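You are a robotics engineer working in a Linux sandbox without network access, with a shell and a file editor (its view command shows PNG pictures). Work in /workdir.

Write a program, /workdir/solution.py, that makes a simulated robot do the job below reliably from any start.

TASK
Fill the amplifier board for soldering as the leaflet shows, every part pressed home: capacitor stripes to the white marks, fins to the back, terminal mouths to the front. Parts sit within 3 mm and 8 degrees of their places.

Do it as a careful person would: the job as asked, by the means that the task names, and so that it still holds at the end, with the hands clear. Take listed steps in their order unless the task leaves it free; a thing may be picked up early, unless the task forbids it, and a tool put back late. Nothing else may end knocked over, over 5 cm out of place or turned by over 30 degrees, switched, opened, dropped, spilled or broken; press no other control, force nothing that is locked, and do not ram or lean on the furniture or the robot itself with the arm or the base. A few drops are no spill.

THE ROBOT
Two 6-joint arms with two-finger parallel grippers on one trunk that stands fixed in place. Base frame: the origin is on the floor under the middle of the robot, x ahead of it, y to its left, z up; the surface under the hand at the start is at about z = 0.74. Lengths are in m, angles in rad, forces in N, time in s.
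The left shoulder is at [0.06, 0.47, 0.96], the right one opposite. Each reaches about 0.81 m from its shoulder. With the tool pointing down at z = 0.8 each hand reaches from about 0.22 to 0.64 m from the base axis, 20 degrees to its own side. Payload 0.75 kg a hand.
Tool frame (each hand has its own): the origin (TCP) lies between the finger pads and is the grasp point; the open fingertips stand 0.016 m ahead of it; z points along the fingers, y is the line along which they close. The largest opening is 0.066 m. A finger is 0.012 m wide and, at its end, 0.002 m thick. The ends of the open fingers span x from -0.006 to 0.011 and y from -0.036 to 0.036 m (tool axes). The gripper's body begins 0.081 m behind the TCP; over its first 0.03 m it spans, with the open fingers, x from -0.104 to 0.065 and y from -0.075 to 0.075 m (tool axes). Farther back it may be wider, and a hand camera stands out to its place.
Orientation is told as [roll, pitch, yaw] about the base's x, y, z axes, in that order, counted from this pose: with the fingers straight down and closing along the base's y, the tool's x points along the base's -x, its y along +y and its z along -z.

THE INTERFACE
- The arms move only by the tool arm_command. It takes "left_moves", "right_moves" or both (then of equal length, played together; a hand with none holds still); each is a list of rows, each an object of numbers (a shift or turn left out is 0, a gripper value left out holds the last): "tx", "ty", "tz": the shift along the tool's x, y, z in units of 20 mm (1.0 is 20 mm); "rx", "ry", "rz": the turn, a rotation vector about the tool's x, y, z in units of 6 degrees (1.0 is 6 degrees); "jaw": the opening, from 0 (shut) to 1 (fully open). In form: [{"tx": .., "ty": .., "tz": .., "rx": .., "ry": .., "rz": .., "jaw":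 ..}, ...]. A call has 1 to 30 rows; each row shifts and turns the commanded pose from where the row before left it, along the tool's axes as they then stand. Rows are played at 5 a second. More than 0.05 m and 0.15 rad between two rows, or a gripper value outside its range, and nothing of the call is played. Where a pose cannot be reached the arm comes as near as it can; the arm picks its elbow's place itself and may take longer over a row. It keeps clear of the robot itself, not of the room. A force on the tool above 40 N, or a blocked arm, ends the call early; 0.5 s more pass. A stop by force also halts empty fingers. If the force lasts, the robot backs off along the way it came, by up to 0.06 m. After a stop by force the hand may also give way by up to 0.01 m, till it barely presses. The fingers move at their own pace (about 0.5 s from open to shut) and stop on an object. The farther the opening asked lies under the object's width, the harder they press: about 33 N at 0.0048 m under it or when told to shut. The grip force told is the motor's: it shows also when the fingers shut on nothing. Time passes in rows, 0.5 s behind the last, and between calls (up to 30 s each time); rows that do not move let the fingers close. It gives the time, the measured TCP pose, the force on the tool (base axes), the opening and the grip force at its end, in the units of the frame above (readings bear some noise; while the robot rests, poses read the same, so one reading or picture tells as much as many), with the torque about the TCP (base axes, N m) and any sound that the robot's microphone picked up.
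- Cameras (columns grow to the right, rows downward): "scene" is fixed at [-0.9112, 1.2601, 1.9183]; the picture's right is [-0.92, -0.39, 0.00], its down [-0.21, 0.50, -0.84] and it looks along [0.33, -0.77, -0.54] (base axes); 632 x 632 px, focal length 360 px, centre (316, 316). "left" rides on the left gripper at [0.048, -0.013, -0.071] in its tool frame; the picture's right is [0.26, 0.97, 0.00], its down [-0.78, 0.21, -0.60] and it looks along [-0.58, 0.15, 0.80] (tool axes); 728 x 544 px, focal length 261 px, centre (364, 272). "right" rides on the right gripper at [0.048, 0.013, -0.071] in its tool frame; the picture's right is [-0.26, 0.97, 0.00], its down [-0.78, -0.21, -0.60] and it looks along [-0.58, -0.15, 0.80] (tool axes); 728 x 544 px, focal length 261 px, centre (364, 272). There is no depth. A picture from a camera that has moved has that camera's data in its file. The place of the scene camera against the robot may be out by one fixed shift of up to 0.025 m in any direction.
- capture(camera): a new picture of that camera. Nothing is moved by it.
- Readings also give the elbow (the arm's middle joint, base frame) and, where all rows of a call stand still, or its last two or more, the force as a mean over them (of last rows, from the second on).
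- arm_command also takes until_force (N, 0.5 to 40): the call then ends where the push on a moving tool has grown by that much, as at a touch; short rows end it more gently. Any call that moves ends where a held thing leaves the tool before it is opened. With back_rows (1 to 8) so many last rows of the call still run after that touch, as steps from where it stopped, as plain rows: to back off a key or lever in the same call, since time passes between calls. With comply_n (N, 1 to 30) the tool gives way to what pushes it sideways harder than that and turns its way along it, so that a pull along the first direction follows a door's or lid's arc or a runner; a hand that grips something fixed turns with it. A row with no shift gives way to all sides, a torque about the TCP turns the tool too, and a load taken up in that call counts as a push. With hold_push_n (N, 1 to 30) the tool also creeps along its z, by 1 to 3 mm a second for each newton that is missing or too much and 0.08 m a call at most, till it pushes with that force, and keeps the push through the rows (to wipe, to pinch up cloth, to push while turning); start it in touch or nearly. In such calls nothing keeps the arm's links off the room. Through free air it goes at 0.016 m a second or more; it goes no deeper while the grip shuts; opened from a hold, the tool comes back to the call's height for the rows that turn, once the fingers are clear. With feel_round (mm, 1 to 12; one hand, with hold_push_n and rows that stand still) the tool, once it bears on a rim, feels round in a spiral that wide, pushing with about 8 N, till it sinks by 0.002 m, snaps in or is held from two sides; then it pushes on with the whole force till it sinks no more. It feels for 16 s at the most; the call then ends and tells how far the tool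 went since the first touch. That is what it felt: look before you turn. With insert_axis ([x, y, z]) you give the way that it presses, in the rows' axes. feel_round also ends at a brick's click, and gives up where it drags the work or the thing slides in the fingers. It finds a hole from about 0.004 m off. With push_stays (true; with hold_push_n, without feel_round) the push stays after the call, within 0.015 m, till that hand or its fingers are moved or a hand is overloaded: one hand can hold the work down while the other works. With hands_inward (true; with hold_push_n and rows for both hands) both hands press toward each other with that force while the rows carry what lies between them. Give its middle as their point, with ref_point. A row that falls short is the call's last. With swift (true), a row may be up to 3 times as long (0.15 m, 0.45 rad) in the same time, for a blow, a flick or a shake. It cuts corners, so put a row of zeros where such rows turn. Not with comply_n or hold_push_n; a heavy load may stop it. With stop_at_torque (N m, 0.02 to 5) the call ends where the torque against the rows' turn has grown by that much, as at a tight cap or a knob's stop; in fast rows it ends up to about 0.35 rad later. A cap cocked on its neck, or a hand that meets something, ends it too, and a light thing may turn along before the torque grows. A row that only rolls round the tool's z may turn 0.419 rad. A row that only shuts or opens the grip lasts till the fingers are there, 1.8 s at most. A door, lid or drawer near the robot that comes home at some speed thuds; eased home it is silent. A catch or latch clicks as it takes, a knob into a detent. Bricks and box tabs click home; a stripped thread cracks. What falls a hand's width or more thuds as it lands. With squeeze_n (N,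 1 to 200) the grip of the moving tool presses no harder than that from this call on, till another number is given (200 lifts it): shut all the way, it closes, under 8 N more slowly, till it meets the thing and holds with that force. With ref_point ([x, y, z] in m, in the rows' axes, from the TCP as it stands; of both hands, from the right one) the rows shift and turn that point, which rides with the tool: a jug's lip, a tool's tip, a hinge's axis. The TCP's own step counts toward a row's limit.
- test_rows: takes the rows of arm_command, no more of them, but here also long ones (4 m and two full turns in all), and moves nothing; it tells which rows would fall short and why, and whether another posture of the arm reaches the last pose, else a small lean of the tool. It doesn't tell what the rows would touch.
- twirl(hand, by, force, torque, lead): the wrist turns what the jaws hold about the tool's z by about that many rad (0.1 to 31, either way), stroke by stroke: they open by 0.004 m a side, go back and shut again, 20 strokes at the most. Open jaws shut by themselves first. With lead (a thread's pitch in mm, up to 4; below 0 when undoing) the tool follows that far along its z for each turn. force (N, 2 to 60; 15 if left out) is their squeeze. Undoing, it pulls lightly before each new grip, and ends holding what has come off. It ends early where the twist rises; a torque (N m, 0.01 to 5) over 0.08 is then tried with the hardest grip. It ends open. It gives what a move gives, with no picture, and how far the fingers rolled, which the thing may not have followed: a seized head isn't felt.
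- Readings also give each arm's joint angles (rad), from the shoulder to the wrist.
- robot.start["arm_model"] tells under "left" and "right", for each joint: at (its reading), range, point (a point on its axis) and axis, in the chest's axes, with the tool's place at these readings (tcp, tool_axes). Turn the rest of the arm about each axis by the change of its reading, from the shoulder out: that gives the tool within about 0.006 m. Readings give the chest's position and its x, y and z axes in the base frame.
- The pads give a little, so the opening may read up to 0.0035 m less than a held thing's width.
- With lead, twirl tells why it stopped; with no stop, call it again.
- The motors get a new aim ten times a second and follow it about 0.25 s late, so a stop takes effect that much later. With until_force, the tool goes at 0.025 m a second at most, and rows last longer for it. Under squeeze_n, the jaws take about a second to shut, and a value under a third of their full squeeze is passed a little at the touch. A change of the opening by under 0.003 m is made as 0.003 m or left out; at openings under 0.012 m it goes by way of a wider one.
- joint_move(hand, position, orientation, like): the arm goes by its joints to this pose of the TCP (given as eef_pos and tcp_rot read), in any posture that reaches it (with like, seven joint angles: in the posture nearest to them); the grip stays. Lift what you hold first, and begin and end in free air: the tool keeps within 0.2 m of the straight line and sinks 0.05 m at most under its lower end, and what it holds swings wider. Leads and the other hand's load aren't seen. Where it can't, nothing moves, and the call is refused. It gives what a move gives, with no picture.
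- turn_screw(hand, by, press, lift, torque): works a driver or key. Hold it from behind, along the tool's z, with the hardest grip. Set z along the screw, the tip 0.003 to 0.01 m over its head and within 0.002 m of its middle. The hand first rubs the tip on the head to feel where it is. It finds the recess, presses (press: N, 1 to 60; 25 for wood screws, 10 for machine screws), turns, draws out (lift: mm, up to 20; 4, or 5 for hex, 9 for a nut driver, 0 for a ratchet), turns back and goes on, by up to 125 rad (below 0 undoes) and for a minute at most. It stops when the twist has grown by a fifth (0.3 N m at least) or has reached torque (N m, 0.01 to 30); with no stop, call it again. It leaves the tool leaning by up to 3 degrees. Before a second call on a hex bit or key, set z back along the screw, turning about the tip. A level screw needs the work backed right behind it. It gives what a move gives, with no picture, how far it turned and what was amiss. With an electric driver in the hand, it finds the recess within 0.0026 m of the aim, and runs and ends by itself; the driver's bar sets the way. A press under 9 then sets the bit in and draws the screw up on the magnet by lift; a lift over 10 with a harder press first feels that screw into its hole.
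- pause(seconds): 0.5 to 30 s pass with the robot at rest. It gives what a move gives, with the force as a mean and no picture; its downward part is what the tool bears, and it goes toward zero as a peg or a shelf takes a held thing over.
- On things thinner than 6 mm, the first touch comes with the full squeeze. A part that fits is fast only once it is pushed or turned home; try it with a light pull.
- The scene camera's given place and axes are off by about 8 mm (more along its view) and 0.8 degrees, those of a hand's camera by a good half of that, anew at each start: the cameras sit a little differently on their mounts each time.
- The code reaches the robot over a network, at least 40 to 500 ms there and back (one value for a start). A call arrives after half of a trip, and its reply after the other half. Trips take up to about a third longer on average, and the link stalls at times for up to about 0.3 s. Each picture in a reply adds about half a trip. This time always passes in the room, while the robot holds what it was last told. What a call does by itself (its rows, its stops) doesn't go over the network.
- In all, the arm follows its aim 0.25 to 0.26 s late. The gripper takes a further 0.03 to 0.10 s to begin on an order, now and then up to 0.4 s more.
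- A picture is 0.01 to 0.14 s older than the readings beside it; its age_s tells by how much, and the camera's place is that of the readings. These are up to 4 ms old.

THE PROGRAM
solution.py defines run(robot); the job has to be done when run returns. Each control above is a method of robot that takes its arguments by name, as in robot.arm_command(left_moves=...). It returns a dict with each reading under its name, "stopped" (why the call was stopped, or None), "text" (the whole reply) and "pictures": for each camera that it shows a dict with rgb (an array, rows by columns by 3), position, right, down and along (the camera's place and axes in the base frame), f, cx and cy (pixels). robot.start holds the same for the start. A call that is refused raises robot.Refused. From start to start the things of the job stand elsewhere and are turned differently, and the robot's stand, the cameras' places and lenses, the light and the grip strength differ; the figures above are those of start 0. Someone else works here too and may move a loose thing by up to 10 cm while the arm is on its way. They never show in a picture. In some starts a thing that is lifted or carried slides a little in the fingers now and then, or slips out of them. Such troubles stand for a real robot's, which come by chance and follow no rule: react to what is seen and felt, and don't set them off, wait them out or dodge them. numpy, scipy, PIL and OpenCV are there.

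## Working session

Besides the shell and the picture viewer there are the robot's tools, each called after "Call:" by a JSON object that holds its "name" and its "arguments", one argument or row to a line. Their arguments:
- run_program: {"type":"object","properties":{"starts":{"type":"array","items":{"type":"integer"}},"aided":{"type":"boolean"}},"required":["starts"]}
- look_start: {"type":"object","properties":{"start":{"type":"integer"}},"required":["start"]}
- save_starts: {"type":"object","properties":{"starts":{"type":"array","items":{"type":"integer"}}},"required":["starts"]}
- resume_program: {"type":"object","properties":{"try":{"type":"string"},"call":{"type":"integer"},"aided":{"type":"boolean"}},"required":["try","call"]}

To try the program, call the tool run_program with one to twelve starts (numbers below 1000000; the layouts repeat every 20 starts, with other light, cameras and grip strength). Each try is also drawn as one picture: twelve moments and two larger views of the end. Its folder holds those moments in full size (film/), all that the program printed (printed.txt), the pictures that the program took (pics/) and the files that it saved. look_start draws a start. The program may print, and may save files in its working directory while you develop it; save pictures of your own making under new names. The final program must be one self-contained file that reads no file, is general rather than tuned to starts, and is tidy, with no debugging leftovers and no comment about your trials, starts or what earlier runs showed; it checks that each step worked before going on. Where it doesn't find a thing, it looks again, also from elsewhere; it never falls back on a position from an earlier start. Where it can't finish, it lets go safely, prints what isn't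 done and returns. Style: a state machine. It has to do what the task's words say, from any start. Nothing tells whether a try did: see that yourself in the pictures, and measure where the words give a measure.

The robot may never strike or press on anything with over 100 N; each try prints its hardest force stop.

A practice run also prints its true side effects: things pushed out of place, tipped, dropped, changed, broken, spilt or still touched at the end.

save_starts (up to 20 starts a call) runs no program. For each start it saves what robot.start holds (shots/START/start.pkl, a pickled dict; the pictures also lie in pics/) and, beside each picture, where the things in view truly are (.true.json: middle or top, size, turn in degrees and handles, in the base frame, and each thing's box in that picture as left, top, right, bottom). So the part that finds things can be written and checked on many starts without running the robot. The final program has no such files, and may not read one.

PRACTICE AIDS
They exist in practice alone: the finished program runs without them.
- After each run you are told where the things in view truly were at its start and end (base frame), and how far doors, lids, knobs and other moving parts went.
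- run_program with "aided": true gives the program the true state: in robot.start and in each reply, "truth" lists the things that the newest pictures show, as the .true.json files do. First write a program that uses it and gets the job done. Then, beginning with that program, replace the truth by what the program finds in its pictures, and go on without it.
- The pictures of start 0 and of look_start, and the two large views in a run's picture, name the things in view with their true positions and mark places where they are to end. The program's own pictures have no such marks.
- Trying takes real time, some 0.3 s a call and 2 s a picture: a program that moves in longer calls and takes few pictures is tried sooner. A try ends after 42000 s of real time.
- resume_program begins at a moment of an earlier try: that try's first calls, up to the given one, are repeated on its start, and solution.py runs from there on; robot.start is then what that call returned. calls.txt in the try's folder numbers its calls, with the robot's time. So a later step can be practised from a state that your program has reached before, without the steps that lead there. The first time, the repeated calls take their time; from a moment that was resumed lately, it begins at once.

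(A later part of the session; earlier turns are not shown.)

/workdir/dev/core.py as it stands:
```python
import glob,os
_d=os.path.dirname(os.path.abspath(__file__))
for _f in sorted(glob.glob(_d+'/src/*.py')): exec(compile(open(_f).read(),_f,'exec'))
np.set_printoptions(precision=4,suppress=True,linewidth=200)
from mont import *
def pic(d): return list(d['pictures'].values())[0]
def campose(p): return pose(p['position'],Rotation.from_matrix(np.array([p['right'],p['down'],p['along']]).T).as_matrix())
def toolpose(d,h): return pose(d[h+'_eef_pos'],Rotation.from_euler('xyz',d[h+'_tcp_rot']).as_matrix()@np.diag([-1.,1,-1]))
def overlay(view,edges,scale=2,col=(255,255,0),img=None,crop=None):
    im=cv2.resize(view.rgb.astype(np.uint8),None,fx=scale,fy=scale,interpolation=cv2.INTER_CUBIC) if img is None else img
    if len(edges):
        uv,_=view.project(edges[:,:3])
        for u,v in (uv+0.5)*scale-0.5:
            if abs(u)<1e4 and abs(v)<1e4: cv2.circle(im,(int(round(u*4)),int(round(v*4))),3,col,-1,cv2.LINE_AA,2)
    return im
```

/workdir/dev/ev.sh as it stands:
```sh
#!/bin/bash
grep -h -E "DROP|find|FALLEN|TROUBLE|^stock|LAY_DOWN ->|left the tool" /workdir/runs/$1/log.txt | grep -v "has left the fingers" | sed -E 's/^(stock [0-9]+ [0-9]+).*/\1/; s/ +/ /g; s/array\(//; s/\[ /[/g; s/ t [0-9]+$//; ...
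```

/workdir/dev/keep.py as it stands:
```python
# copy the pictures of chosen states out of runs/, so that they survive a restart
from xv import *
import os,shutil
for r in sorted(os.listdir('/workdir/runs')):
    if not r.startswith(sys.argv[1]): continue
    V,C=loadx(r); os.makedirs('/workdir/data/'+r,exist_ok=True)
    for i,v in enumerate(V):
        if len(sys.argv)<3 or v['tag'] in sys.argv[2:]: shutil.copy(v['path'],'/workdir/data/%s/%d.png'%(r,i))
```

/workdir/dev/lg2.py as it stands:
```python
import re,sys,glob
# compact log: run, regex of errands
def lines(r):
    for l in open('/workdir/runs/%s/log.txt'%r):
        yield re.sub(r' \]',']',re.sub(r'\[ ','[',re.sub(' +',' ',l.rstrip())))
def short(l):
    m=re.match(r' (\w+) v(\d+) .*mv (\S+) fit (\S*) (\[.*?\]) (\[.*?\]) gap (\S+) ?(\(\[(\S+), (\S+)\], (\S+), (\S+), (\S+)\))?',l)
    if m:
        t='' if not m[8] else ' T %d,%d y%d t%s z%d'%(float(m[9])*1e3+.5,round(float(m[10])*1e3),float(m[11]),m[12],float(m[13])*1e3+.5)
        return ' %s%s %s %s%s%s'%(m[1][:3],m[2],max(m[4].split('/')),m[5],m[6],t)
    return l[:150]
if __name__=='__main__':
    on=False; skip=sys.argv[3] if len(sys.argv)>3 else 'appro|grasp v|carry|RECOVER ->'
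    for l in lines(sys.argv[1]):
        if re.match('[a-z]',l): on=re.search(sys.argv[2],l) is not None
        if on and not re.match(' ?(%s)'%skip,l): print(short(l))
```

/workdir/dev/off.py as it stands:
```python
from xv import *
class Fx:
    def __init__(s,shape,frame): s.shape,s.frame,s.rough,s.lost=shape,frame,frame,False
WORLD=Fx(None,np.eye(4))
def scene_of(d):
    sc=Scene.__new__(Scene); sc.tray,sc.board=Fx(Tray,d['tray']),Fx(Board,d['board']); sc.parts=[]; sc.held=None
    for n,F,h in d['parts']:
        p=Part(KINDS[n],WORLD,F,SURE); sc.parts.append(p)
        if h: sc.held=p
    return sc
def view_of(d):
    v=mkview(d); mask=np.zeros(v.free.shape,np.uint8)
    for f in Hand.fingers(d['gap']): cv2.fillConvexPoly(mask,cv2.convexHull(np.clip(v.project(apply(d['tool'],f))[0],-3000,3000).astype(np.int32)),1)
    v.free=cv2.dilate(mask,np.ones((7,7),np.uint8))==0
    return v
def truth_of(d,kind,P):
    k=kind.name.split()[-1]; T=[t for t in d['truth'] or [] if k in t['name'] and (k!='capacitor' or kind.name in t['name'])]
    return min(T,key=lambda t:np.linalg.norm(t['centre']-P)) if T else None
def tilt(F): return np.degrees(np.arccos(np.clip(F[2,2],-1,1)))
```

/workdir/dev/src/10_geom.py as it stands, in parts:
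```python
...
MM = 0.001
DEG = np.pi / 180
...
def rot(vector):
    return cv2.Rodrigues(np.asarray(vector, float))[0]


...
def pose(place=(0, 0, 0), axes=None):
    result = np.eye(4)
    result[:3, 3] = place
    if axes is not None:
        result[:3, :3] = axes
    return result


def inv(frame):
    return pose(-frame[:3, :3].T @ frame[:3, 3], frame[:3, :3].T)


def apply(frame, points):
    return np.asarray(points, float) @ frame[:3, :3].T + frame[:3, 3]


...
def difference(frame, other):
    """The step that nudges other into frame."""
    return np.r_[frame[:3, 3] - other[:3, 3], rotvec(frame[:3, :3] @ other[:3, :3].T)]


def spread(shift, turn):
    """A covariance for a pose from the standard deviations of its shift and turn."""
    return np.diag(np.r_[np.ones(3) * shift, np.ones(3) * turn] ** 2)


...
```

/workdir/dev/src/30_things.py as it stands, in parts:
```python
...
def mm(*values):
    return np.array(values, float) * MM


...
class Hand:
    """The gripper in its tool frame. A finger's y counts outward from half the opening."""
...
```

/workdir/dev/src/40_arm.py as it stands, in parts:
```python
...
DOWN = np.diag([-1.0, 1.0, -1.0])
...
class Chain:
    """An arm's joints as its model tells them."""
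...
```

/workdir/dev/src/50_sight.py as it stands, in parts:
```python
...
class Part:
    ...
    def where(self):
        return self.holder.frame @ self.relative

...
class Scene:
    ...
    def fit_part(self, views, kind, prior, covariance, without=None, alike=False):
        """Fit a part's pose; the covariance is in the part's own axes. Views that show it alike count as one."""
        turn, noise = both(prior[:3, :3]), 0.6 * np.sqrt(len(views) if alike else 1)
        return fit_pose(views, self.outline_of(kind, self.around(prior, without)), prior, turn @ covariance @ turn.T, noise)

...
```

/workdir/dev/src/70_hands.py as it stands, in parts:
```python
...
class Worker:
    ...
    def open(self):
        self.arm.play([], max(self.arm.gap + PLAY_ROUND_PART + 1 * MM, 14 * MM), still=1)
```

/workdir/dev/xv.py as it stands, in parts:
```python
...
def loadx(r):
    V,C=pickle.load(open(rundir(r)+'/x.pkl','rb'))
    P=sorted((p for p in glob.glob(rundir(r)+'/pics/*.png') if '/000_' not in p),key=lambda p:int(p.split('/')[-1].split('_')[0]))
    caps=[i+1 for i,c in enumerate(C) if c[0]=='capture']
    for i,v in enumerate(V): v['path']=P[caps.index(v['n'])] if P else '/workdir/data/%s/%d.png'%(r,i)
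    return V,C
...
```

```bash
cd /workdir/dev && ./py lg2.py 028_start226 'slim' 'RECOVER ->| ?find| ?!' | cut -c1-150 | sed -n 5,62p
```

```text
 DROP slim capacitor row 4 of 28 at [-50.2 239. 78.6]
 gra139 0.76 [0. 0. 0.][0. 0. 0.] T 540,286 y32 t90 z751
 SEARCH -> CHOOSE 819 home 12
slim capacitor [0. 62.] [-20.4 278.7] left FALLEN h122 l-30 s-5 / h-100 l60 s0 -> [0. 255.] call 819 t 1924
 app157 0.49 [-0.2 0.3 0.6][0.6 -1.3 0.7] T 540,286 y32 t90 z751
 exa158 0.58 [-0.4 -0.5 0.5][0. 0.9 -0.3] T 540,286 y32 t90 z751
 exa159 0.52 [0.2 0.1 -0.3][-0.1 0.1 -0.2] T 540,286 y32 t90 z751
 exa160 0.53 [0.2 0.2 -0.8][1.1 -1.3 -0.4] T 540,286 y32 t90 z751
 TROUBLE EXAMINE it isn't clear which way round the slim capacitor stands call 827
 exa161 0.59 [-0.3 -0.2 1.][-0.6 1.1 0.5] T 540,286 y32 t90 z751
 exa162 0.52 [0.1 -0.1 -0.4][-0.3 0.5 -0.2] T 540,286 y32 t90 z751
 EXAMINE -> CHOOSE 834 home 12
slim capacitor [0. 62.] [-20.8 278.5] left FALLEN h122 l-30 s-5 / h-100 l60 s0 -> [0. 255.] call 834 t 1968
 app163 0.58 [0.2 0.3 0.7][1.2 -0.6 0.2] T 540,286 y32 t90 z751
 gra164 0.57 [-1.7 -0. 2.6][2. -7.3 3.4] T 539,287 y31 t90 z788
 car165 0.60 [1.2 0. -1.6][-2.2 6.1 -3.4] T 566,252 y101 t8 z794
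 set166 0.58 [-1.4 -0.4 2.4][1.6 -6. 0.9] T 566,252 y97 t2 z776
 set167 0.55 [2.3 -0.2 -5.6][-10.3 6.5 -6.7] T 566,253 y99 t8 z780
 land [-0.2 -0.1 8.] calls 10 1.2/2.2/0.3
 sink [1.4 -2. 0.9]
 rel168 0.55 [0.6 -5.3 0.][-0.1 -0.7 -0.] T 565,249 y86 t0 z758
slim capacitor [0. 62.] [0.6 249.7] left hd 10 ln -0 h 9 -> [-75. 205.] call 868 t 2055
 app169 0.63 [0.1 -0.7 0.1][0.2 0.1 -2.7] T 565,249 y86 t0 z758
 gra170 0.85 [-0.4 -0.1 -0.2][-0.1 -0.3 0.8] T 563,249 y85 t1 z795
 car171 0.79 [0. 0. 0.][-0.1 -0. 0.] T 489,204 y-91 t0 z799
 set172 0.77 [0. 0. 0.][-0. -0. -0.] T 490,207 y-91 t1 z779
 land [0.5 0.3 5.8] calls 14 1.1/1.3/1.2/0.6
 sink [-0.1 -1. -0.3]
 rel173 0.63 [-0.5 -1.4 0.2][-0. 0.3 -1.1] T 490,204 y-91 t0 z758
slim capacitor [0. 62.] [-75.5 203.6] left hd -40 ln 24 h 13 -> board call 900 t 2119
 app174 0.64 [0.1 0.2 0.][0.1 -0.4 -0.2] T 490,204 y-91 t0 z758
 gra175 0.60 [-0.8 -0.5 0.1][1.5 -0.1 0.2] T 490,204 y-91 t1 z802
 car176 0.62 [-0. 0.1 0.2][-0.1 0.4 -0.] T 573,64 y-89 t1 z819
 ins177 0.61 [0. -0. -0.1][-0. -0. 0.] T 576,62 y-89 t1 z809
 land [0.2 0.3 7.4] calls 13 1.2/0.9/0.3
 inse 5:0.1,0.2,5.7(9) 10:0.2,0.4,5.5(15)
 pre178 0.60 [0.6 0.2 -0.5][-2. 2.8 -2.3] T 573,65 y-86 t2 z790
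 ins179 0.62 [0. -0.1 0.1][0.5 0.2 0.2] T 573,63 y-88 t0 z805
 land [-0.2 0.5 6.1] calls 21 1.5/2.3/1.5/1.3/1.5/0.6
 inse 5:-0.2,0.3,5.6(10) 10:0.2,0.7,5.6(13)
 pre180 0.41 [0. 0. 0.][0. 0. 0.] T 573,65 y-75 t2 z791
 ins181 0.40 [-3.1 -0.4 1.1][-1. 4.5 -1.2] T 575,65 y-75 t3 z804
 ins182 0.44 [-1.8 0.4 3.7][-0.3 -7.8 1.7] T 572,68 y-76 t2 z814
 land [0.7 -0.2 5.5] calls 10 0.9/1.1/0.7
 inse 5:0.5,0.7,3.7(11) 10:0.3,0.8,3.6(16)
 pre183 0.41 [1.3 -0.3 -1.3][0.4 2.6 0.4] T 569,69 y-76 t6 z791
 ins184 0.40 [-1.9 0.5 2.3][-0.3 -1.1 -0.3] T 570,70 y-75 t4 z806
 land [0.3 0.6 5.] calls 10 2.5/0.6
 inse 5:-0.9,0.2,3.0(9) 10:-0.8,0.3,2.9(15) 14:-0.2,0.5,2.8(21) 18:0.2,0.5,2.5(25) 22:0.5,0.5,2.1(26) 26:1.8,0.6,1.0(31) 26:2.1,0.4,0.5(32) 26:1.8,0.4
 pre185 0.50 [-1.7 0.8 -1.2][-2.2 -2.2 -0.2] T 567,70 y-75 t15 z791
 ins186 0.51 [-0. 0. 0.2][0. 0.3 -0.] T 566,72 y-78 t19 z805
 land [0.2 -0. 4.9] calls 5 0.2
 inse 5:-0.7,0.5,1.7(8) 10:-0.6,0.7,1.5(16) 14:-0.6,0.8,1.4(18) 18:-0.5,0.9,1.3(24) 22:0.5,1.0,0.9(28) 26:2.0,1.2,-0.5(30) 26:2.5,1.0,-1.5(28) 26:2.9,
 pre187 0.49 [1.5 0.5 -1.7][-0.1 20.2 -0.9] T 569,70 y-85 t37 z788
 released unsnapped
 rel188 0.32 [0. 0. 0.][0. 0. 0.] T 575,67 y-124 t90 z789
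 rel189 0.21 [0. 0. 0.][0. 0. 0.] T 575,67 y-124 t90 z789
 rel190 0.33 [0. 0. 0.][0. 0. 0.] T 575,67 y-124 t90 z789
```

```bash
cd /workdir/dev && cat t15.py | head -30; ./py t15.py "[('028_start226',v) for v in (174,175,176,177,178,180,181,183)]" "half=50,s=3,P='held'" | tail -3
```

```text
from xv import *
L=eval(sys.argv[1]); kw=eval('dict(%s)'%(sys.argv[2] if len(sys.argv)>2 else '')); cols=kw.pop('cols',3); ims=[]
for r,i in L:
    V,_=loadx(r); d=V[i]; P=None
    if kw.get('P')=='held': 
        k2=dict(kw); k2['P']=[F[:3,3]+[0,0,.005] for n,F,h in d['parts'] if h][0]
    else: k2=kw
    ims.append(('%s %d %s'%(r[4:],i,d['tag']),zoom(d,**k2)))
mont(ims,cols=cols,rot=False)Traceback (most recent call last):
  File "/workdir/dev/t15.py", line 6, in <module>
    k2=dict(kw); k2['P']=[F[:3,3]+[0,0,.005] for n,F,h in d['parts'] if h][0]
                         ~~~~~~~~~~~~~~~~~~~~~~~~~~~~~~~~~~~~~~~~~~~~~~~~~^^^
IndexError: list index out of range
```

```bash
cd /workdir/dev && sed -n '/^def zoom/,/^def /p' xv.py; ./py t15.py "[('028_start226',v) for v in (175,176,177,178,179,180)]" "half=50,s=3,P='held'" | tail -3
```

```text
def zoom(d,P=None,half=60,s=3.5,ov=True,g=0.7,board=False):
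    v=mkview(d); P=apply(d['tool'],mm(0,0,15)) if P is None else P
    u,w=v.project(np.array(P))[0]; M=np.array([[-s,0,s*u+half*s],[0,-s,s*w+half*s]]); n=int(2*half*s)
    im=((cv2.warpAffine(rgb(d),M,(n,n),flags=cv2.INTER_CUBIC)/255)**g*255).astype(np.uint8)
    def dots(Q,c):
        for p in v.project(Q)[0]@M[:,:2].T+M[:,2]:
            if np.abs(p).max()<1e4: cv2.circle(im,(int(p[0]*4),int(p[1]*4)),4,c,-1,cv2.LINE_AA,2)
    if ov:
        for name,F,held in d['parts']:
            if np.linalg.norm(F[:3,3]-P)>0.07: continue
            k=KINDS[name]; dots(apply(F,k.outline(apply(inv(F),v.camera[:3,3]))[::3,:3]),(255,255,0))
            dots(apply(F,np.array([[0,y,-PIN_LENGTH] for y in k.pins]).reshape(-1,3)),(255,0,0))
    if board:
        for b in Board.solids[3:]: dots(apply(d['board'],b.edges(apply(inv(d['board']),v.camera[:3,3]))[:,:3]),(0,255,255))
    return im
if __name__=='__main__':
    V,_=loadx(sys.argv[1]); sel=eval(sys.argv[2]) if len(sys.argv)>2 else range(len(V)); kw=eval('dict(%s)'%(sys.argv[3] if len(sys.argv)>3 else ''))
    cols=kw.pop('cols',4); mont([('%d %s'%(i,V[i]['tag']),zoom(V[i],**kw)) for i in sel],cols=cols,rot=False)
```

View /tmp/m.png

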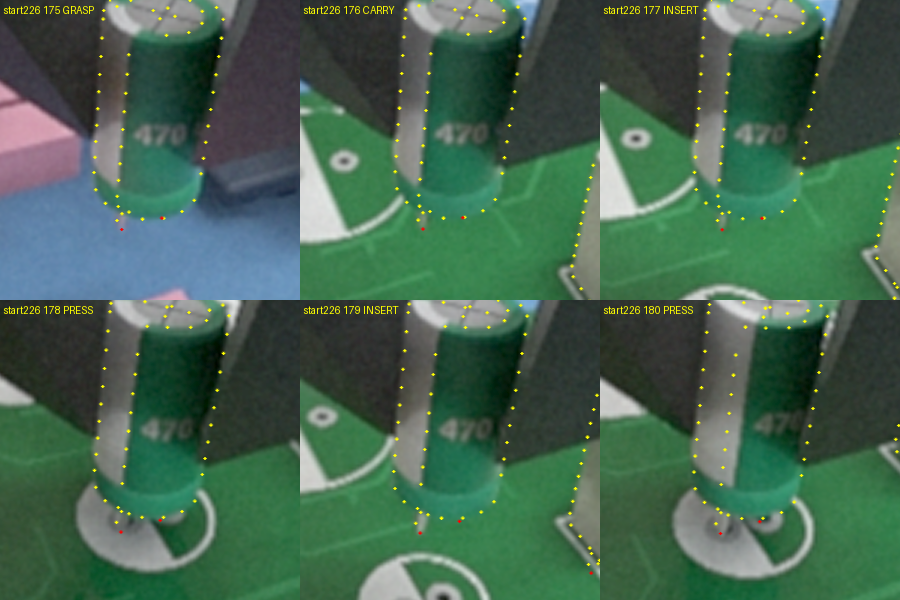

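```bash
cd /workdir/dev && cat > q.py <<'EOF'
from off import *
np.set_printoptions(precision=1,suppress=True)
V,C=loadx('028_start226')
for i in (170,172,175,176,177,178,179,180,181):
    d=V[i]; sc=scene_of(d); v=view_of(d); p=sc.held
    f=max((sc.fit_part([v],p.kind,p.where,spread(s*MM,np.array([a,a,r])*DEG),p) for s,a,r in ((1,2,3),(2,3,10),(3,2,10))),key=lambda f:f.evidence)
    dd=difference(f.frame,p.where); t=truth_of(d,p.kind,p.where[:3,3]); c=mm(0,0,8.5)
    print(i,'%.2f'%f.agreement,dd[:3]*1e3,dd[3:]/DEG,'in tool',apply(inv(d['tool'])@f.frame,mm(0,0,13))*1e3,'old-true',(apply(inv(d['tray'])@p.where,c)+(.565,0,.752)-t['centre'])*1e3,'mount',difference(d['mount'],V[40]['mount'] if V[40]['hand']=='left' else V[4]['mount'])*[1e3,1e3,1e3,57,57,57])
EOF
./py q.py; sed -n '/^class Profiles/,$p' src/20_edges.py
```

```text
170 0.86 [0. 0. 0.] [ 0.   0.1 -0.9] in tool [ 2.  -0.1  7.3] old-true [ 0.3  0.2 -0.2] mount [ 0.  -0.1  0.9 -0.   0.  -0. ]
172 0.73 [ 0.  0. -0.] [ 0. -0. -1.] in tool [ 2.  -0.1  7.4] old-true [ 0.7  0.2 -1.3] mount [ 0.1 -0.1  0.9 -0.  -0.  -0. ]
175 0.60 [ 0.  -0.1 -0.1] [ 0.   0.3 -0.5] in tool [ 2.4 -0.2 12.8] old-true [-0.3  0.2 -0.9] mount [ 0.1 -0.1  0.9 -0.  -0.  -0. ]
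176 0.64 [ 0.3 -0.2 -0.4] [ 0.4  0.7 -0.6] in tool [ 2.1 -0.1 13.5] old-true [ 0.3  0.  -0.3] mount [ 0.1 -0.1  0.9 -0.  -0.  -0. ]
177 0.62 [ 0.  -0.  -0.1] [ 0.2  0.3 -0.4] in tool [ 2.4 -0.2 13. ] old-true [-0.4  0.3 -0.4] mount [ 0.1 -0.1  0.9 -0.  -0.  -0. ]
178 0.60 [0.  0.1 0.1] [ 0.1 -0.2  0.9] in tool [ 2.6 -0.1 12.6] old-true [-0.1 -0.3 -0.2] mount [ 0.1 -0.1  0.9 -0.  -0.  -0. ]
179 0.63 [-0.2  0.3  0.2] [-0.1 -0.2  0.9] in tool [ 2.7 -0.2 12.4] old-true [0.1 0.5 0. ] mount [ 0.1 -0.   0.9 -0.  -0.  -0. ]
180 0.63 [-0.4  0.6  0.5] [ 2.2  1.9 14.4] in tool [ 2.2 -0.1 12.3] old-true [ 0.5 -0.4 -1.2] mount [ 0.1 -0.   0.9 -0.  -0.  -0. ]
181 0.46 [ 1.8  0.4 -1. ] [ 1.7  1.  12.4] in tool [-2.4  0.9 16. ] old-true [ 2.2 -3.  -0.7] mount [ 0.1 -0.   0.9 -0.  -0.  -0. ]
class Profiles:
    """How strongly the picture shows each edge point's kind of edge, along the normal through that point."""
    FINE = 0.5      # pixels from one sample to the next

    def __init__(self, view, edges, pivot, reach, thin=2.5):
        pixels, depth = view.project(edges[:, 0:3])
        tangent = unit(view.project(edges[:, 0:3] + 1e-4 * edges[:, 3:6])[0] - pixels)
        normal = np.c_[-tangent[:, 1], tangent[:, 0]]
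        inner = view.project(edges[:, 0:3] + 1e-4 * edges[:, 6:9])[0] - pixels
        normal *= np.where((inner * normal).sum(1) < 0, -1, 1)[:, None]
        cell = np.c_[np.floor(pixels / thin), np.abs(normal[:, 0]) > 0.7]
        self.index = keep = np.sort(np.unique(cell, axis=0, return_index=True)[1])
        edges, pixels, depth, tangent, normal = edges[keep], pixels[keep], depth[keep], tangent[keep], normal[keep]
        self.edges, self.pixels, self.normal = edges, pixels, normal

        slope = np.c_[normal, -(normal * (pixels - view.centre)).sum(1) / view.f] * (view.f / depth)[:, None]
        slope = slope @ view.camera[:3, :3].T
        self.jacobian = np.c_[slope, np.cross(edges[:, 0:3] - pivot, slope)]

        self.half = int(reach / self.FINE)
        offsets = np.arange(-self.half - 8, self.half + 9) * self.FINE
        line = pixels[:, None] + offsets[None, :, None] * normal[:, None]
        colour = sum(view.colours(line + side * tangent[:, None]) for side in (-1, 0, 1)) / 3
        gain = 130 / (40 + ndimage.maximum_filter1d(ndimage.uniform_filter1d(colour.max(2), 5, axis=1), 13, axis=1))
        mixed = (colour * edges[:, None, 9:12]).sum(2)
        step = 2 * ndimage.gaussian_filter1d(mixed, 1.6, axis=1, order=1)
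        ridge = -5 * ndimage.gaussian_filter1d(mixed, 1.8, axis=1, order=2)
        change = 2 * np.linalg.norm(ndimage.gaussian_filter1d(colour, 1.6, axis=1, order=1), axis=2)
        kind = edges[:, 12:13]
        self.raw = np.where(kind == STEP, step, np.where(kind == LINE, ridge, change))[:, 8:-8]
        level = np.maximum(self.raw, 0) * np.minimum(gain[:, 8:-8], 1.5)
        self.strength = level ** 2 / (level ** 2 + 6.0 ** 2)
        middle = self.raw[:, 1:-1]
        self.peak = np.pad((middle > self.raw[:, :-2]) & (middle >= self.raw[:, 2:]), ((0, 0), (1, 1)))
        self.peak &= self.raw > 0.45 * ndimage.maximum_filter1d(self.raw, 9, axis=1)

    def score(self, steps, blur):
        """For each step of the shape, how well its edges then lie on edges of the picture."""
        peaks = self.strength * self.peak
        field = np.minimum(ndimage.gaussian_filter1d(peaks, blur / self.FINE, axis=1, mode="constant") * 2.5 * blur / self.FINE, 1)
        field = np.pad(field - field.mean(1, keepdims=True), ((0, 0), (1, 1))).astype(np.float32)
        index = np.rint((self.jacobian / self.FINE).astype(np.float32) @ steps.T.astype(np.float32)).astype(np.int32)
        return np.take_along_axis(field, np.clip(index + self.half + 1, 0, 2 * self.half + 2), axis=1).sum(0)

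    def match(self, step, width):
        """The offset of the edge that each point belongs to, and its weight."""
        expected = self.jacobian @ step
        offsets = np.arange(-self.half, self.half + 1) * self.FINE
        merit = self.strength * self.peak / (1 + ((offsets - expected[:, None]) / width) ** 2) ** 2
        best = np.clip(merit.argmax(1), 1, 2 * self.half - 1)
        rows = np.arange(len(best))
        a, b, c = (self.raw[rows, best + k] for k in (-1, 0, 1))
        found = offsets[best] + self.FINE * np.clip(0.5 * (a - c) / np.minimum(a - 2 * b + c, -1e-6), -0.5, 0.5)
        return found, self.strength[rows, best] * self.peak[rows, best] / (1 + ((found - expected) / width) ** 2) ** 2


class Fit:
    """A pose fitted to pictures, its covariance, the number of edge points in view, and the share of them that agree."""
    CHANCE = 0.3

    def __init__(self, frame, covariance, count=0, agreement=0.0):
        self.frame, self.covariance, self.count, self.agreement = frame, covariance, count, agreement
        self.evidence = count * (agreement - self.CHANCE)


def fit_pose(views, outline, prior, covariance, noise=0.6, start=None):
    """Fit a shape's pose. outline(view, frame) gives the edge points that the view would show of it."""
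    random = np.random.default_rng(0)
    information = np.linalg.inv(covariance)
    frame = prior if start is None else start
    for stage, reach in enumerate((None, 7, 4, 3)):
        sets = [(view, outline(view, frame)) for view in views]
        sets = [(view, edges) for view, edges in sets if len(edges) > 3]
        if not sets:
            return Fit(prior, covariance)
        step, scatter = np.zeros(6), np.linalg.cholesky(covariance)
        if stage == 0:
            reach = max(np.percentile(np.linalg.norm(Profiles(view, edges[::5], frame[:3, 3], 1).jacobian @ scatter, axis=1), 70)
                        for view, edges in sets) * 3
            reach = float(np.clip(reach, 5, 45))
        profiles = [Profiles(view, edges, frame[:3, 3], reach, 2.5 if stage else 4.0) for view, edges in sets]
        offset = difference(frame, prior)
        if stage == 0:
            step = search(profiles, scatter, information, offset, reach, random)
        for width in ((2.5, 1.5, 1.0, 1.0), (1.5, 1.0, 0.8), (1.0, 0.7, 0.7), (0.7, 0.7))[stage]:
            normal, pull, weights = information.copy(), -information @ offset, []
            for each in profiles:
                found, weight = each.match(step, width)
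                normal += each.jacobian.T @ (each.jacobian * weight[:, None]) / noise ** 2
                pull += each.jacobian.T @ (found * weight) / noise ** 2
                weights.append(weight)
            step = np.linalg.solve(normal, pull)
        frame = nudged(frame, step)
        weights = np.concatenate(weights)
        result = Fit(frame, np.linalg.inv(normal), len(weights), weights.mean())
    return result


def search(profiles, scatter, information, offset, reach, random):
    """The best of many random steps, drawn ever closer around the best ones so far."""
    steps = np.vstack([np.zeros(6), random.standard_normal((1500, 6)) @ scatter.T])
    blur = reach / 7
    while True:
        merit = sum(each.score(steps, max(blur, 1.0)) for each in profiles)
        merit -= np.einsum("ij,jk,ik->i", steps + offset, information, steps + offset) * 0.5
        best = steps[np.argsort(-merit)[:25]]
        if blur < 0.8:
            return best[0]
        blur *= 0.65
        shape = np.linalg.cholesky(0.3 * np.cov(best.T) + scatter @ scatter.T * (0.5 * blur / reach) ** 2)
        steps = np.vstack([best, np.repeat(best, 30, axis=0) + random.standard_normal((750, 6)) @ shape.T])
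```

```bash
cd /workdir/dev && for s in 222 227; do echo == $s; ./ev.sh 028_start$s | head -32; done; ./py lg2.py 028_start222 'fuse' 'RECOVER ->| ?find|carry' | cut -c1-150 | sed -n 1,32p
```

```text
== 222
stock 20 59
 T INSERT the arm was stopped 99
 T SET_DOWN the fuse doesn't go into its slot 168
 LAY_DOWN -> CHOOSE 424 home 0
 find fuse [-125 130 8.] v84-89 ([-123, 130, 4.9]), 0, '0.41') ([0.442, 0.129], -3.0, 56, 0.75)
fuse [-123 130] left FALLEN h-3 l-12 s-0 / h90 l-12 s0 -> [-105 45] 459
 DROP fuse [-33 112 87]
 find fuse [-105 30 3.] v119-124 None ([0.46, -0.046], -90, 11, 0.758)
 find fuse [-155 220 3.] v125-130 None ([0.46, -0.046], -90, 11, 0.758)
 find fuse [-160 185 23] v131-136 None ([0.46, -0.046], -90, 11, 0.758)
 T INSERT the fuse doesn't go in 798
 LAY_DOWN -> CHOOSE 804 home 0
 find fuse [-155 85 3.] v168-173 ([-151, 82, 5. ]), 0, '0.51') ([0.414, 0.08], -6.0, 123, 0.75)
fuse [-151 82] left FALLEN h-6 l-12 s0 / h90 l-12 s0 -> [-105 45] 839
 T INSERT the fuse doesn't go in 990
 DROP terminal [-2.9 -253 60]
 find terminal [5. -290 23] v226-231 ([3. , -288, 22]), 90, '0.53') ([0.569, -0.288], 1.0, 90, 0.765)
terminal [1. -279] right FALLEN h-78 l-30 s0 / h90 l60 s0 -> [0. -280] 1173
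 DROP rectifier [6.9 175 89]
 find rectifier [-30 245 8.] v270-275 ([-26, 239 , 7.6]), 121, '0.41') ([0.543, 0.239], -91, 119, 0.752)
stock 19 1467
stock 19 1496
stock 19 1525
stock 19 1554
 DROP coil [11 -122 114]
 find coil [5. -210 28] v345-350 ([5.7, -210, 23]), 179, '0.54') ([0.572, -0.213], 76, 180, 0.765)
coil [5.6 -211 ] right FALLEN h46 l37 s-0 / h-90 l-54 s-0 bed -> [-0. -315] 1605
coil [-0.5 -315] right FALLEN h90 l-30 s-0 / h-60 l60 s-0 -> [0. -280] 1631
 DROP transistor [81 -175 101]
 find transistor [110 -210 13] v442-448 None ([0.689, -0.28], -90, 90, 0.752)
 find transistor [90 -220 48] v449-455 None ([0.689, -0.28], -90, 90, 0.752)
 find transistor [-155 -65 -7.] v456-461 None ([0.616, -0.02], -91, 1, 0.785)
== 227
stock 20 59
 DROP fuse [-31 113 91]
 find fuse [-155 95 -7.] v39-44 None ([0.511, 0.093], -89, 11, 0.791)
 find fuse [-155 300 -7.] v45-50 None ([0.511, 0.093], -89, 11, 0.791)
 find fuse [-155 120 -7.] v62-67 None ([0.459, -0.045], -90, 11, 0.758)
 find fuse [-165 35 58] v68-74 None ([0.459, -0.045], -90, 11, 0.758)
 find fuse [-105 30 3.] v75-80 None ([0.459, -0.045], -90, 11, 0.758)
stock 19 312
 find fuse [-105 30 3.] v132-137 None ([0.511, 0.093], -89, 12, 0.791)
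 find fuse [-105 -30 3.] v138-143 None ([0.511, 0.093], -89, 12, 0.791)
 find fuse [-165 0. 58] v144-150 None ([0.511, 0.093], -89, 12, 0.791)
stock 19 427
 find fuse [-155 -100 -7.] v187-192 None ([0.511, 0.093], -89, 12, 0.791)
 find fuse [-155 -160 -7.] v193-198 None ([0.511, 0.093], -89, 12, 0.791)
 find fuse [-155 70 -7.] v199-204 None ([0.511, 0.093], -89, 12, 0.791)
stock 19 541
 find fuse [-155 -140 -7.] v230-235 None ([0.511, 0.093], -89, 12, 0.791)
 find fuse [-155 -60 -7.] v236-241 None ([0.511, 0.093], -89, 12, 0.791)
 find fuse [-155 -100 -7.] v242-247 None ([0.511, 0.093], -89, 12, 0.791)
 find fuse [-105 30 3.] v259-264 None ([0.511, 0.093], -89, 12, 0.791)
 find fuse [-105 -30 3.] v265-270 None ([0.511, 0.093], -89, 12, 0.791)
 T SEARCH the arm was stopped on its way 657
stock 19 689
 find fuse [-155 -60 -7.] v297-302 None ([0.511, 0.093], -89, 12, 0.791)
 find fuse [-155 -120 -7.] v303-308 None ([0.511, 0.093], -89, 12, 0.791)
 find fuse [-155 -170 -7.] v309-314 None ([0.511, 0.093], -89, 12, 0.791)
 find fuse [-105 30 3.] v326-331 None ([0.511, 0.093], -89, 12, 0.791)
 find fuse [-105 -30 3.] v332-337 None ([0.511, 0.093], -89, 12, 0.791)
 find fuse [-160 210 28] v338-343 None ([0.53, 0.116], -90, 28, 0.794)
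 T INSERT the arm was stopped 1121
 T RECOVER the arm was stopped as it rose 1123
 T INSERT the coil is held so that the hand has no room at its seat 1275
stock 20 59 181 tran76,-210 tran75,280 big 75,211 big 76,350f slim-75,-350 medi75,-350 rela76,-280f coil0,-210 medi-0,210 term0,-280f term-75,-210 rec
fuse [-43. 113.2] [-105.9 45.9] left hd -90 ln 6 h 5 -> board call 59 t 182
 app26 0.67 [0.2 -1.8 -0.1][-0.2 0. 0.] T 459,45 y-90 t11 z758
 gra27 0.74 [-0.5 1. -0.7][0.5 0.9 1.4] T 459,47 y-92 t21 z782
 ins29 0.66 [-0. -0. -0.][-0. -0.1 0.] T 530,113 y-90 t22 z805
 land [0.4 0.1 3.3] calls 2 0.4
 inse 5:0.1,0.5,4.6(9) 10:0.2,0.5,4.2(16) 14:-0.9,0.3,3.1(19) 18:-1.6,0.2,2.8(27) 22:-2.0,0.2,2.7(32)
 pre30 0.55 [-1.4 0.2 -1.1][0.3 -0.9 1.2] T 531,116 y-91 t25 z800
 ins31 0.62 [0.5 -0.2 -1.1][-0.3 0.8 -0.6] T 529,114 y-89 t23 z807
 ins32 0.58 [-0. 0. -0.1][-0. -0.1 -0.3] T 529,112 y-90 t23 z816
 ! 99 ['stopped in row 1 (left hand): the force on the tool passed its limit at 40 N (the readings are from after the stop); the commanded pose is now
 land [1. -0.9 13.2] calls 6 1.8
 TROUBLE INSERT the arm was stopped call 99
 set34 0.63 [0.2 -0. -0.4][-0. 0.1 0.1] T 461,44 y-90 t24 z773
 land [0.3 -0.7 4.9] calls 11 1.7/1.1/0.8
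 sink [1.1 -1.6 4.6]
 set35 0.62 [-0. -0. -0.4][-0.1 -0.1 -0.1] T 459,46 y-90 t23 z772
 set36 0.62 [-0. -0. 0.1][-0. -0.1 0.1] T 457,48 y-90 t23 z776
 land [0.6 -0.6 5.2] calls 5 2.1/0.8
 sink [1.8 -1.7 5.1]
 set37 0.63 [0. 0. -0.2][0. -0.1 -0.2] T 460,45 y-90 t23 z771
 set38 0.60 [-0. 0. 0.][0. -0.1 -0.1] T 459,45 y-90 t23 z778
 land [0.1 -0.1 5.3] calls 11 2.1/0.1
 sink [3.1 -1.5 5.]
 set39 0.66 [-0.2 0. -0.1][0. -0.3 0.] T 462,45 y-90 t23 z773
 set40 0.63 [0. 0. -0.][0. 0. 0.] T 459,46 y-90 t23 z779
 land [-0.3 -0.7 5.4] calls 3 0.8
 sink [0.7 -2. 5.3]
 set41 0.66 [0. -0. -0.2][-0. 0. 0.2] T 459,45 y-90 t23 z772
 set42 0.62 [-0. 0. -0.][0. -0. -0.] T 459,46 y-90 t23 z780
 land [0.3 0.2 5.6] calls 7 1.2/2.0/0.4
 sink [2.4 -1.9 5.5]
```

```bash
cd /workdir/dev && ./py keep.py 028 SEARCH >/dev/null 2>&1; cat > q.py <<'EOF'
from off import *
np.set_printoptions(precision=1,suppress=True)
V,C=loadx('028_start222')
for i in (27,29,30,31,32,34,35):
    d=V[i]; p=scene_of(d).held; R=inv(p.where)@d['tool']
    print(i,'pad in part',apply(R,Hand.PAD)*1e3,'tips',apply(R,Hand.FINGER[:2])[:,1:].ravel()*1e3,'lean %.0f gap %.1f'%(np.degrees(np.arcsin(-R[2,0])),d['gap']*1e3))
for n in range(92,101):
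    k,kw,rep=C[n-1]
    if 'left_eef_pos' in rep: print(n,len(kw['left_moves']),np.array(rep['left_eef_pos'])*1e3,rep['left_ft_force'],rep['left_moment'],rep['left_finger_gap'])
EOF
./py q.py; ./py t15.py "[('028_start222',v) for v in (29,30,32,34,35,36)]" "half=100,s=1.6,P='held',board=True" | tail -3
```

```text
27 pad in part [-0.9 -2.3  3. ] tips [-6.7  0.1  1.  -2.4] lean 7 gap 8.0
29 pad in part [-0.9 -2.3  2.9] tips [-6.7 -0.1  1.1 -2.5] lean 7 gap 8.0
30 pad in part [-1.  -1.4  1.8] tips [-6.1 -0.8  1.4 -3.9] lean 12 gap 7.4
31 pad in part [-0.8 -2.1  0.9] tips [-6.8 -1.6  0.7 -4.9] lean 13 gap 7.2
32 pad in part [-0.9 -2.1  0.7] tips [-6.8 -1.8  0.7 -5. ] lean 13 gap 7.0
34 pad in part [-0.6 -2.3 -0.7] tips [-6.9 -3.2  0.5 -6.5] lean 13 gap 6.9
35 pad in part [-0.6 -2.3 -1.1] tips [-7.  -3.6  0.5 -6.9] lean 13 gap 6.7
92 2 [529.2 107.6 829.1] [3.2, -2.1, -2.6] [0.09, 0.02, 0.03] 0.007
94 1 [531.6 106.5 822.8] [-0.9, 0.8, 3.2] [0.04, 0.05, 0.0] 0.007
95 1 [531.9 107.3 822.3] [-3.4, 0.2, 2.9] [-0.01, 0.02, 0.04] 0.007
96 1 [532.1 108.6 822.2] [-2.0, 1.2, 5.5] [0.01, 0.07, -0.06] 0.007
97 1 [532.2 108.6 822. ] [-5.8, 6.0, 7.9] [0.0, 0.05, -0.04] 0.0072
98 3 [532.8 107.3 821.8] [-4.9, 5.2, 16.6] [0.08, 0.22, -0.07] 0.0069
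99 1 [532.7 107.8 822.2] [-0.6, 0.1, 0.9] [0.04, 0.01, -0.02] 0.0069
100 2 [532.7 107.7 822.2] [-0.9, 0.8, 0.3] [0.05, 0.04, 0.0] 0.0069
```

View /tmp/m.png

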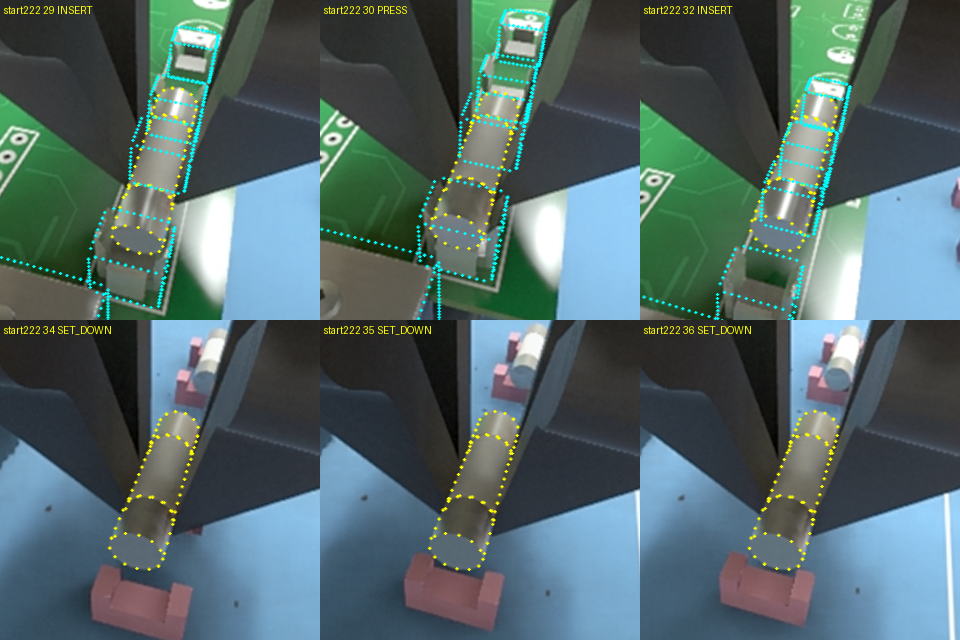

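```bash
cd /workdir/dev && grep -h " ! " ../runs/028_start22{3,5,6,7}/log.txt | cut -c1-260 | sed -E 's/ +/ /g'
```

```text
 ! 762 ['stopped in row 4 (right hand): the force on the tool passed its limit at 40 N (the readings are from after the stop); the commanded pose is now the measured one']
 ! 1489 ['heard: thud']
 ! 231 ['stopped in row 1 (right hand): the force on the tool passed its limit at 45 N (the readings are from after the stop); the commanded pose is now the measured one']
 ! 364 ['stopped in row 1 (right hand): the force on the tool passed its limit at 51 N (the readings are from after the stop); the commanded pose is now the measured one']
 ! 587 ['stopped in row 5 (left hand): the arm was blocked; the commanded pose is now the measured one']
 ! 590 ['stopped in row 5 (left hand): the arm was blocked; the commanded pose is now the measured one']
 ! 1097 ['heard: thud']
```

```bash
cd /workdir/dev && cat > q.py <<'EOF'
from off import *
np.set_printoptions(precision=2,suppress=True,linewidth=200)
S=pickle.load(open('/workdir/shots/0/start.pkl','rb')); print(Chain(S['arm_model']['left'],np.array(S['chest position'])).range.T)
for r,ns in ((226,(1103,1106,1109)),(227,(654,657,1119,1121,1123)),(223,(1346,1347,1348)),(225,(584,587,590))):
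    V,C=loadx('028_start%d'%r)
    for n in ns:
        while C[n-1][0]!='arm_command': n-=1
        k,kw,rep=C[n-1]; h='left' if 'left_moves' in kw else 'right'
        print(r,n,h[0],len(kw[h+'_moves']),np.array(rep[h+'_eef_pos']),np.array(rep[h+'_joint angles']),rep[h+'_ft_force'],{a:b for a,b in rep.items() if 'reach' in a+str(b)})
EOF
./py q.py; sed -n 24,70p src/40_arm.py
```

```text
[[-3.05 -1.82  0.03 -3.05 -1.83 -3.05]
 [ 3.05  1.22  3.11  3.05  2.2   3.05]]
226 1103 l 9 [0.41 0.08 0.8 ] [ 0.67  0.64  0.    1.67  0.89  0.65 -1.65] [2.1, -2.3, -2.0] {}
226 1106 l 13 [0.36 0.08 0.84] [ 0.92  0.38  0.    2.05 -3.    0.03  2.96] [1.0, -4.3, -1.8] {'left hand out of reach, approached as far as the arm can': 'row 11 (row 11: joint 4, 6 at its end (1 is at the shoulder); short by 0.033 m and 0.07 rad)'}
226 1109 l 3 [0.36 0.08 0.87] [ 0.92  0.3   0.    2.07 -3.05 -0.02  3.01] [1.1, -2.3, -1.0] {'left hand out of reach, approached as far as the arm can': 'row 3 (row 3: joint 4, 6 at its end (1 is at the shoulder); short by 0.004 m and 0.0 rad)'}
227 654 r 4 [ 0.38 -0.42  1.  ] [ 0.11 -0.12  0.    1.91  0.09  1.33  0.12] [3.3, 0.8, 1.6] {}
227 657 l 19 [0.69 0.37 0.83] [0.15 1.24 0.   0.23 0.03 1.47 0.  ] [-2.1, 0.3, 1.7] {'left hand out of reach, approached as far as the arm can': 'row 1 (row 1: joint 2 at its end (1 is at the shoulder); short by 0.031 m and 0.035 rad)'}
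227 1119 l 2 [ 0.53 -0.04  0.81] [ 0.82  1.19  0.    0.47  0.05  1.01 -0.06] [-14.1, 7.8, 24.1] {}
227 1121 l 1 [ 0.53 -0.04  0.81] [ 0.81  1.19  0.    0.48  0.05  0.99 -0.07] [-10.2, 4.3, 22.4] {'left hand out of reach, approached as far as the arm can': 'row 1 (row 1: joint 2 at its end (1 is at the shoulder); short by 0.005 m and 0.017 rad)'}
227 1123 l 7 [ 0.53 -0.04  0.81] [ 0.81  1.22  0.    0.41  0.07  1.06 -0.06] [5.1, -13.1, 6.2] {'left hand out of reach, approached as far as the arm can': 'row 6 (row 6: joint 2 at its end (1 is at the shoulder); short by 0.009 m and 0.017 rad)'}
223 1346 l 2 [0.62 0.03 0.83] [ 0.61  1.09  0.    0.68  0.31  0.75 -0.53] [1.3, -1.7, 16.7] {}
223 1347 l 2 [0.62 0.03 0.83] [ 0.6   1.1   0.    0.67  0.31  0.76 -0.53] [-4.5, 2.1, 2.3] {}
223 1347 l 2 [0.62 0.03 0.83] [ 0.6   1.1   0.    0.67  0.31  0.76 -0.53] [-4.5, 2.1, 2.3] {}
225 583 l 2 [ 0.52 -0.04  0.81] [ 0.85  1.    0.    0.93 -0.08  0.53 -0.05] [-8.7, 8.5, 7.0] {}
225 587 l 30 [ 0.51 -0.04  0.81] [ 0.85  1.    0.    0.9  -0.07  0.64 -0.06] [2.9, -2.7, -3.7] {}
225 590 l 30 [ 0.51 -0.03  0.81] [ 0.86  1.    0.    0.87 -0.07  0.74 -0.04] [2.5, -2.6, -3.1] {}
class Chain:
    """An arm's joints as its model tells them."""

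    def __init__(self, model, chest):
        self.zero, self.range = np.array(model["at"])[JOINTS], np.array(model["range"])[JOINTS]
        self.points, self.axes = np.array(model["point"])[JOINTS] + chest, unit(np.array(model["axis"])[JOINTS])
        self.tool = pose(model["tcp"] + chest, Rotation.from_matrix(np.array(model["tool_axes"]).T).as_matrix())

    def forward(self, joints):
        """The tool's pose and its Jacobian."""
        turn, shift, axes, points = np.eye(3), np.zeros(3), np.empty((6, 3)), np.empty((6, 3))
        for i in range(6):
            axes[i], points[i] = turn @ self.axes[i], turn @ self.points[i] + shift
            turn = turn @ rot(self.axes[i] * (joints[i] - self.zero[i]))
            shift = points[i] - turn @ self.points[i]
        tool = pose(shift, turn) @ self.tool
        return tool, np.vstack([np.cross(axes, tool[:3, 3] - points).T, axes.T])

    def posture(self, tool):
        """The joints for a pose, with the elbow up and the wrist bent down; None where it is out of reach."""
        shoulder, elbow, wrist = self.points[[1, 2, 4]]
        upper, fore, hand = (np.linalg.norm(link) for link in (elbow - shoulder, wrist - elbow, self.tool[:3, 3] - wrist))
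        reach = apply(tool, -hand * EZ) - shoulder
        cosine = (reach @ reach - upper ** 2 - fore ** 2) / (2 * upper * fore)
        if abs(cosine) > 0.999:
            return None
        ahead, bend = np.cross(self.axes[1], EZ), np.arccos(cosine)
        first, second = (np.arctan2(link @ ahead, link[2]) for link in (elbow - shoulder, wrist - elbow))
        slope = np.arctan2(np.hypot(*reach[:2]), reach[2]) - np.arctan2(fore * np.sin(bend), upper + fore * cosine)
        mirror = np.sign(self.axes[0, 2])
        arm = self.zero[:3] + (mirror * np.arctan2(np.cross(ahead, reach)[2], ahead @ reach), slope - first, bend - second + first)
        rest = self.forward(np.r_[arm, 0, 0, 0])[0][:3, :3].T @ tool[:3, :3]
        return np.r_[arm, Rotation.from_matrix(rest).as_euler("ZYZ") * (mirror, 1, mirror)]

    def inverse(self, tool, joints):
        """The joints for a pose, found from joints nearby; None where it is out of reach."""
        joints = np.array(joints, float)
        for _ in range(40):
            reached, jacobian = self.forward(joints)
            error = difference(tool, reached)
            if np.abs(error).max() < 1e-6:
                return joints
            step = np.linalg.solve(jacobian.T @ jacobian + 1e-7 * np.eye(6), jacobian.T @ error)
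            joints += step * min(1, 0.3 / np.abs(step).max())
        return None
```

```bash
cd /workdir/dev && cat > q.py <<'EOF'
from off import *
np.set_printoptions(precision=1,suppress=True,linewidth=200)
def told(rep,h): return pose(rep[h+'_eef_pos'],Rotation.from_euler('xyz',rep[h+'_tcp_rot']).as_matrix()@DOWN)
def run(r,h,show):
    V,C=loadx('028_start%d'%r); T=None; out=[]
    for n,(k,kw,rep) in enumerate(C,1):
        if k!='arm_command' or h+'_moves' not in kw: continue
        if T is not None:
            for row in kw[h+'_moves']: T=T@pose(np.array([row.get(a,0) for a in('tx','ty','tz')])*.02,rot(np.array([row.get(a,0) for a in('rx','ry','rz')])*6*DEG))
            if any(a<=n<=b for a,b in show): print(r,n,len(kw[h+'_moves']),difference(T,told(rep,h))*[1e3,1e3,1e3,57,57,57],[b[:60] for a,b in rep.items() if 'reach' in a])
        if rep['stopped'] or any('reach' in a for a in rep): T=told(rep,h)
run(227,'left',[(657,682),(1119,1136)]); run(226,'left',[(1106,1122)])
EOF
./py q.py
```

```text
227 658 2 [-0.2  0.3 -0.3  0.1  0.   0. ] []
227 659 1 [-0.2  0.3 -0.3  0.1  0.   0. ] []
227 660 2 [ 1.9 -0.7 12.8 -0.2 -0.8  0.1] []
227 661 15 [ 0.6 -0.6  4.3 -0.6 -0.   0.5] []
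227 663 5 [ 5.2  3.8  0.1 -0.2  0.4  0.8] []
227 665 6 [ 4.9  5.6 -1.9 -0.2  0.4  0.7] []
227 667 4 [ 4.6  2.6 -1.9 -0.4  0.4  1. ] []
227 669 5 [ 2.3 -1.4  5.7 -0.6 -0.1  0.8] []
227 671 5 [ 0.4 -3.1  5.1 -0.6  0.3  0.6] []
227 673 8 [ 5.  -2.8  1.6 -0.8  0.8  0.6] []
227 675 13 [ 0.6  5.   3.6 -0.2  0.7  0.5] []
227 1119 2 [ 20.7  20.4 -31.9   1.    1.5   2.1] []
227 1120 1 [ 18.4  21.8 -34.9   1.3   2.4   2.4] []
227 1121 1 [ 19.6  24.7 -36.3   1.8   2.5   3.2] ['row 1 (row 1: joint 2 at its end (1 is at the shoulder); sho']
227 1122 2 [-0.1 -0.1 -0.1  0.2  0.1 -0.1] []
227 1123 7 [ 7.3 11.1 18.8  1.4  0.6  0.8] ['row 6 (row 6: joint 2 at its end (1 is at the shoulder); sho']
227 1124 2 [ 0.1 -0.1  0.   0.1  0.1 -0. ] []
227 1125 2 [10.3 -6.  37.3 -3.6 -3.5  0.7] []
227 1126 18 [ -3.  -30.9  -4.5  -2.   -1.1  -2.4] []
227 1128 7 [  1.7 -38.5  11.3  -1.9  -2.9  -3.1] []
227 1130 3 [  0.9 -35.4   6.3  -2.1  -1.9  -2.9] []
227 1131 2 [ -1.5 -39.2   2.1  -2.1  -1.6  -3.3] []
227 1132 3 [ -1.7 -40.7   3.4  -1.8  -1.6  -3.4] []
227 1133 3 [ -0.9 -37.1   3.9  -2.1  -1.8  -3. ] []
227 1134 10 [ -0.9 -39.2   8.3  -2.1  -2.2  -3.2] []
227 1135 3 [  1.3 -34.3  11.   -2.2  -2.5  -2.7] []
227 1136 2 [ -2.4 -37.7   3.   -1.9  -1.9  -3. ] []
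226 1107 2 [ 0.   0.  -0.2  0.   0.   0. ] []
226 1108 1 [ 0.   0.  -0.2  0.   0.   0. ] []
226 1109 3 [ 2.7  0.1  5.2  0.1 -0.4  0.2] ['row 3 (row 3: joint 4, 6 at its end (1 is at the shoulder); ']
226 1110 2 [0. 0. 0. 0. 0. 0.] []
226 1111 1 [ 0.   0.   0.   0.  -0.1 -0.1] []
226 1112 27 [ 2.7  4.2 -3.4  1.   0.   0.2] []
226 1114 5 [ 3.5  4.1 -2.6  1.1 -0.1  0.2] []
226 1116 6 [ 3.4  3.4 -2.4  1.2 -0.3  0.1] []
226 1118 4 [ 3.2  3.1 -4.4  1.  -0.2  0.3] []
226 1120 5 [-1.1 -0.4  3.8  0.8 -0.7 -0. ] []
226 1122 5 [-1.1 -0.3  0.8  0.7 -0.5 -0. ] []
```

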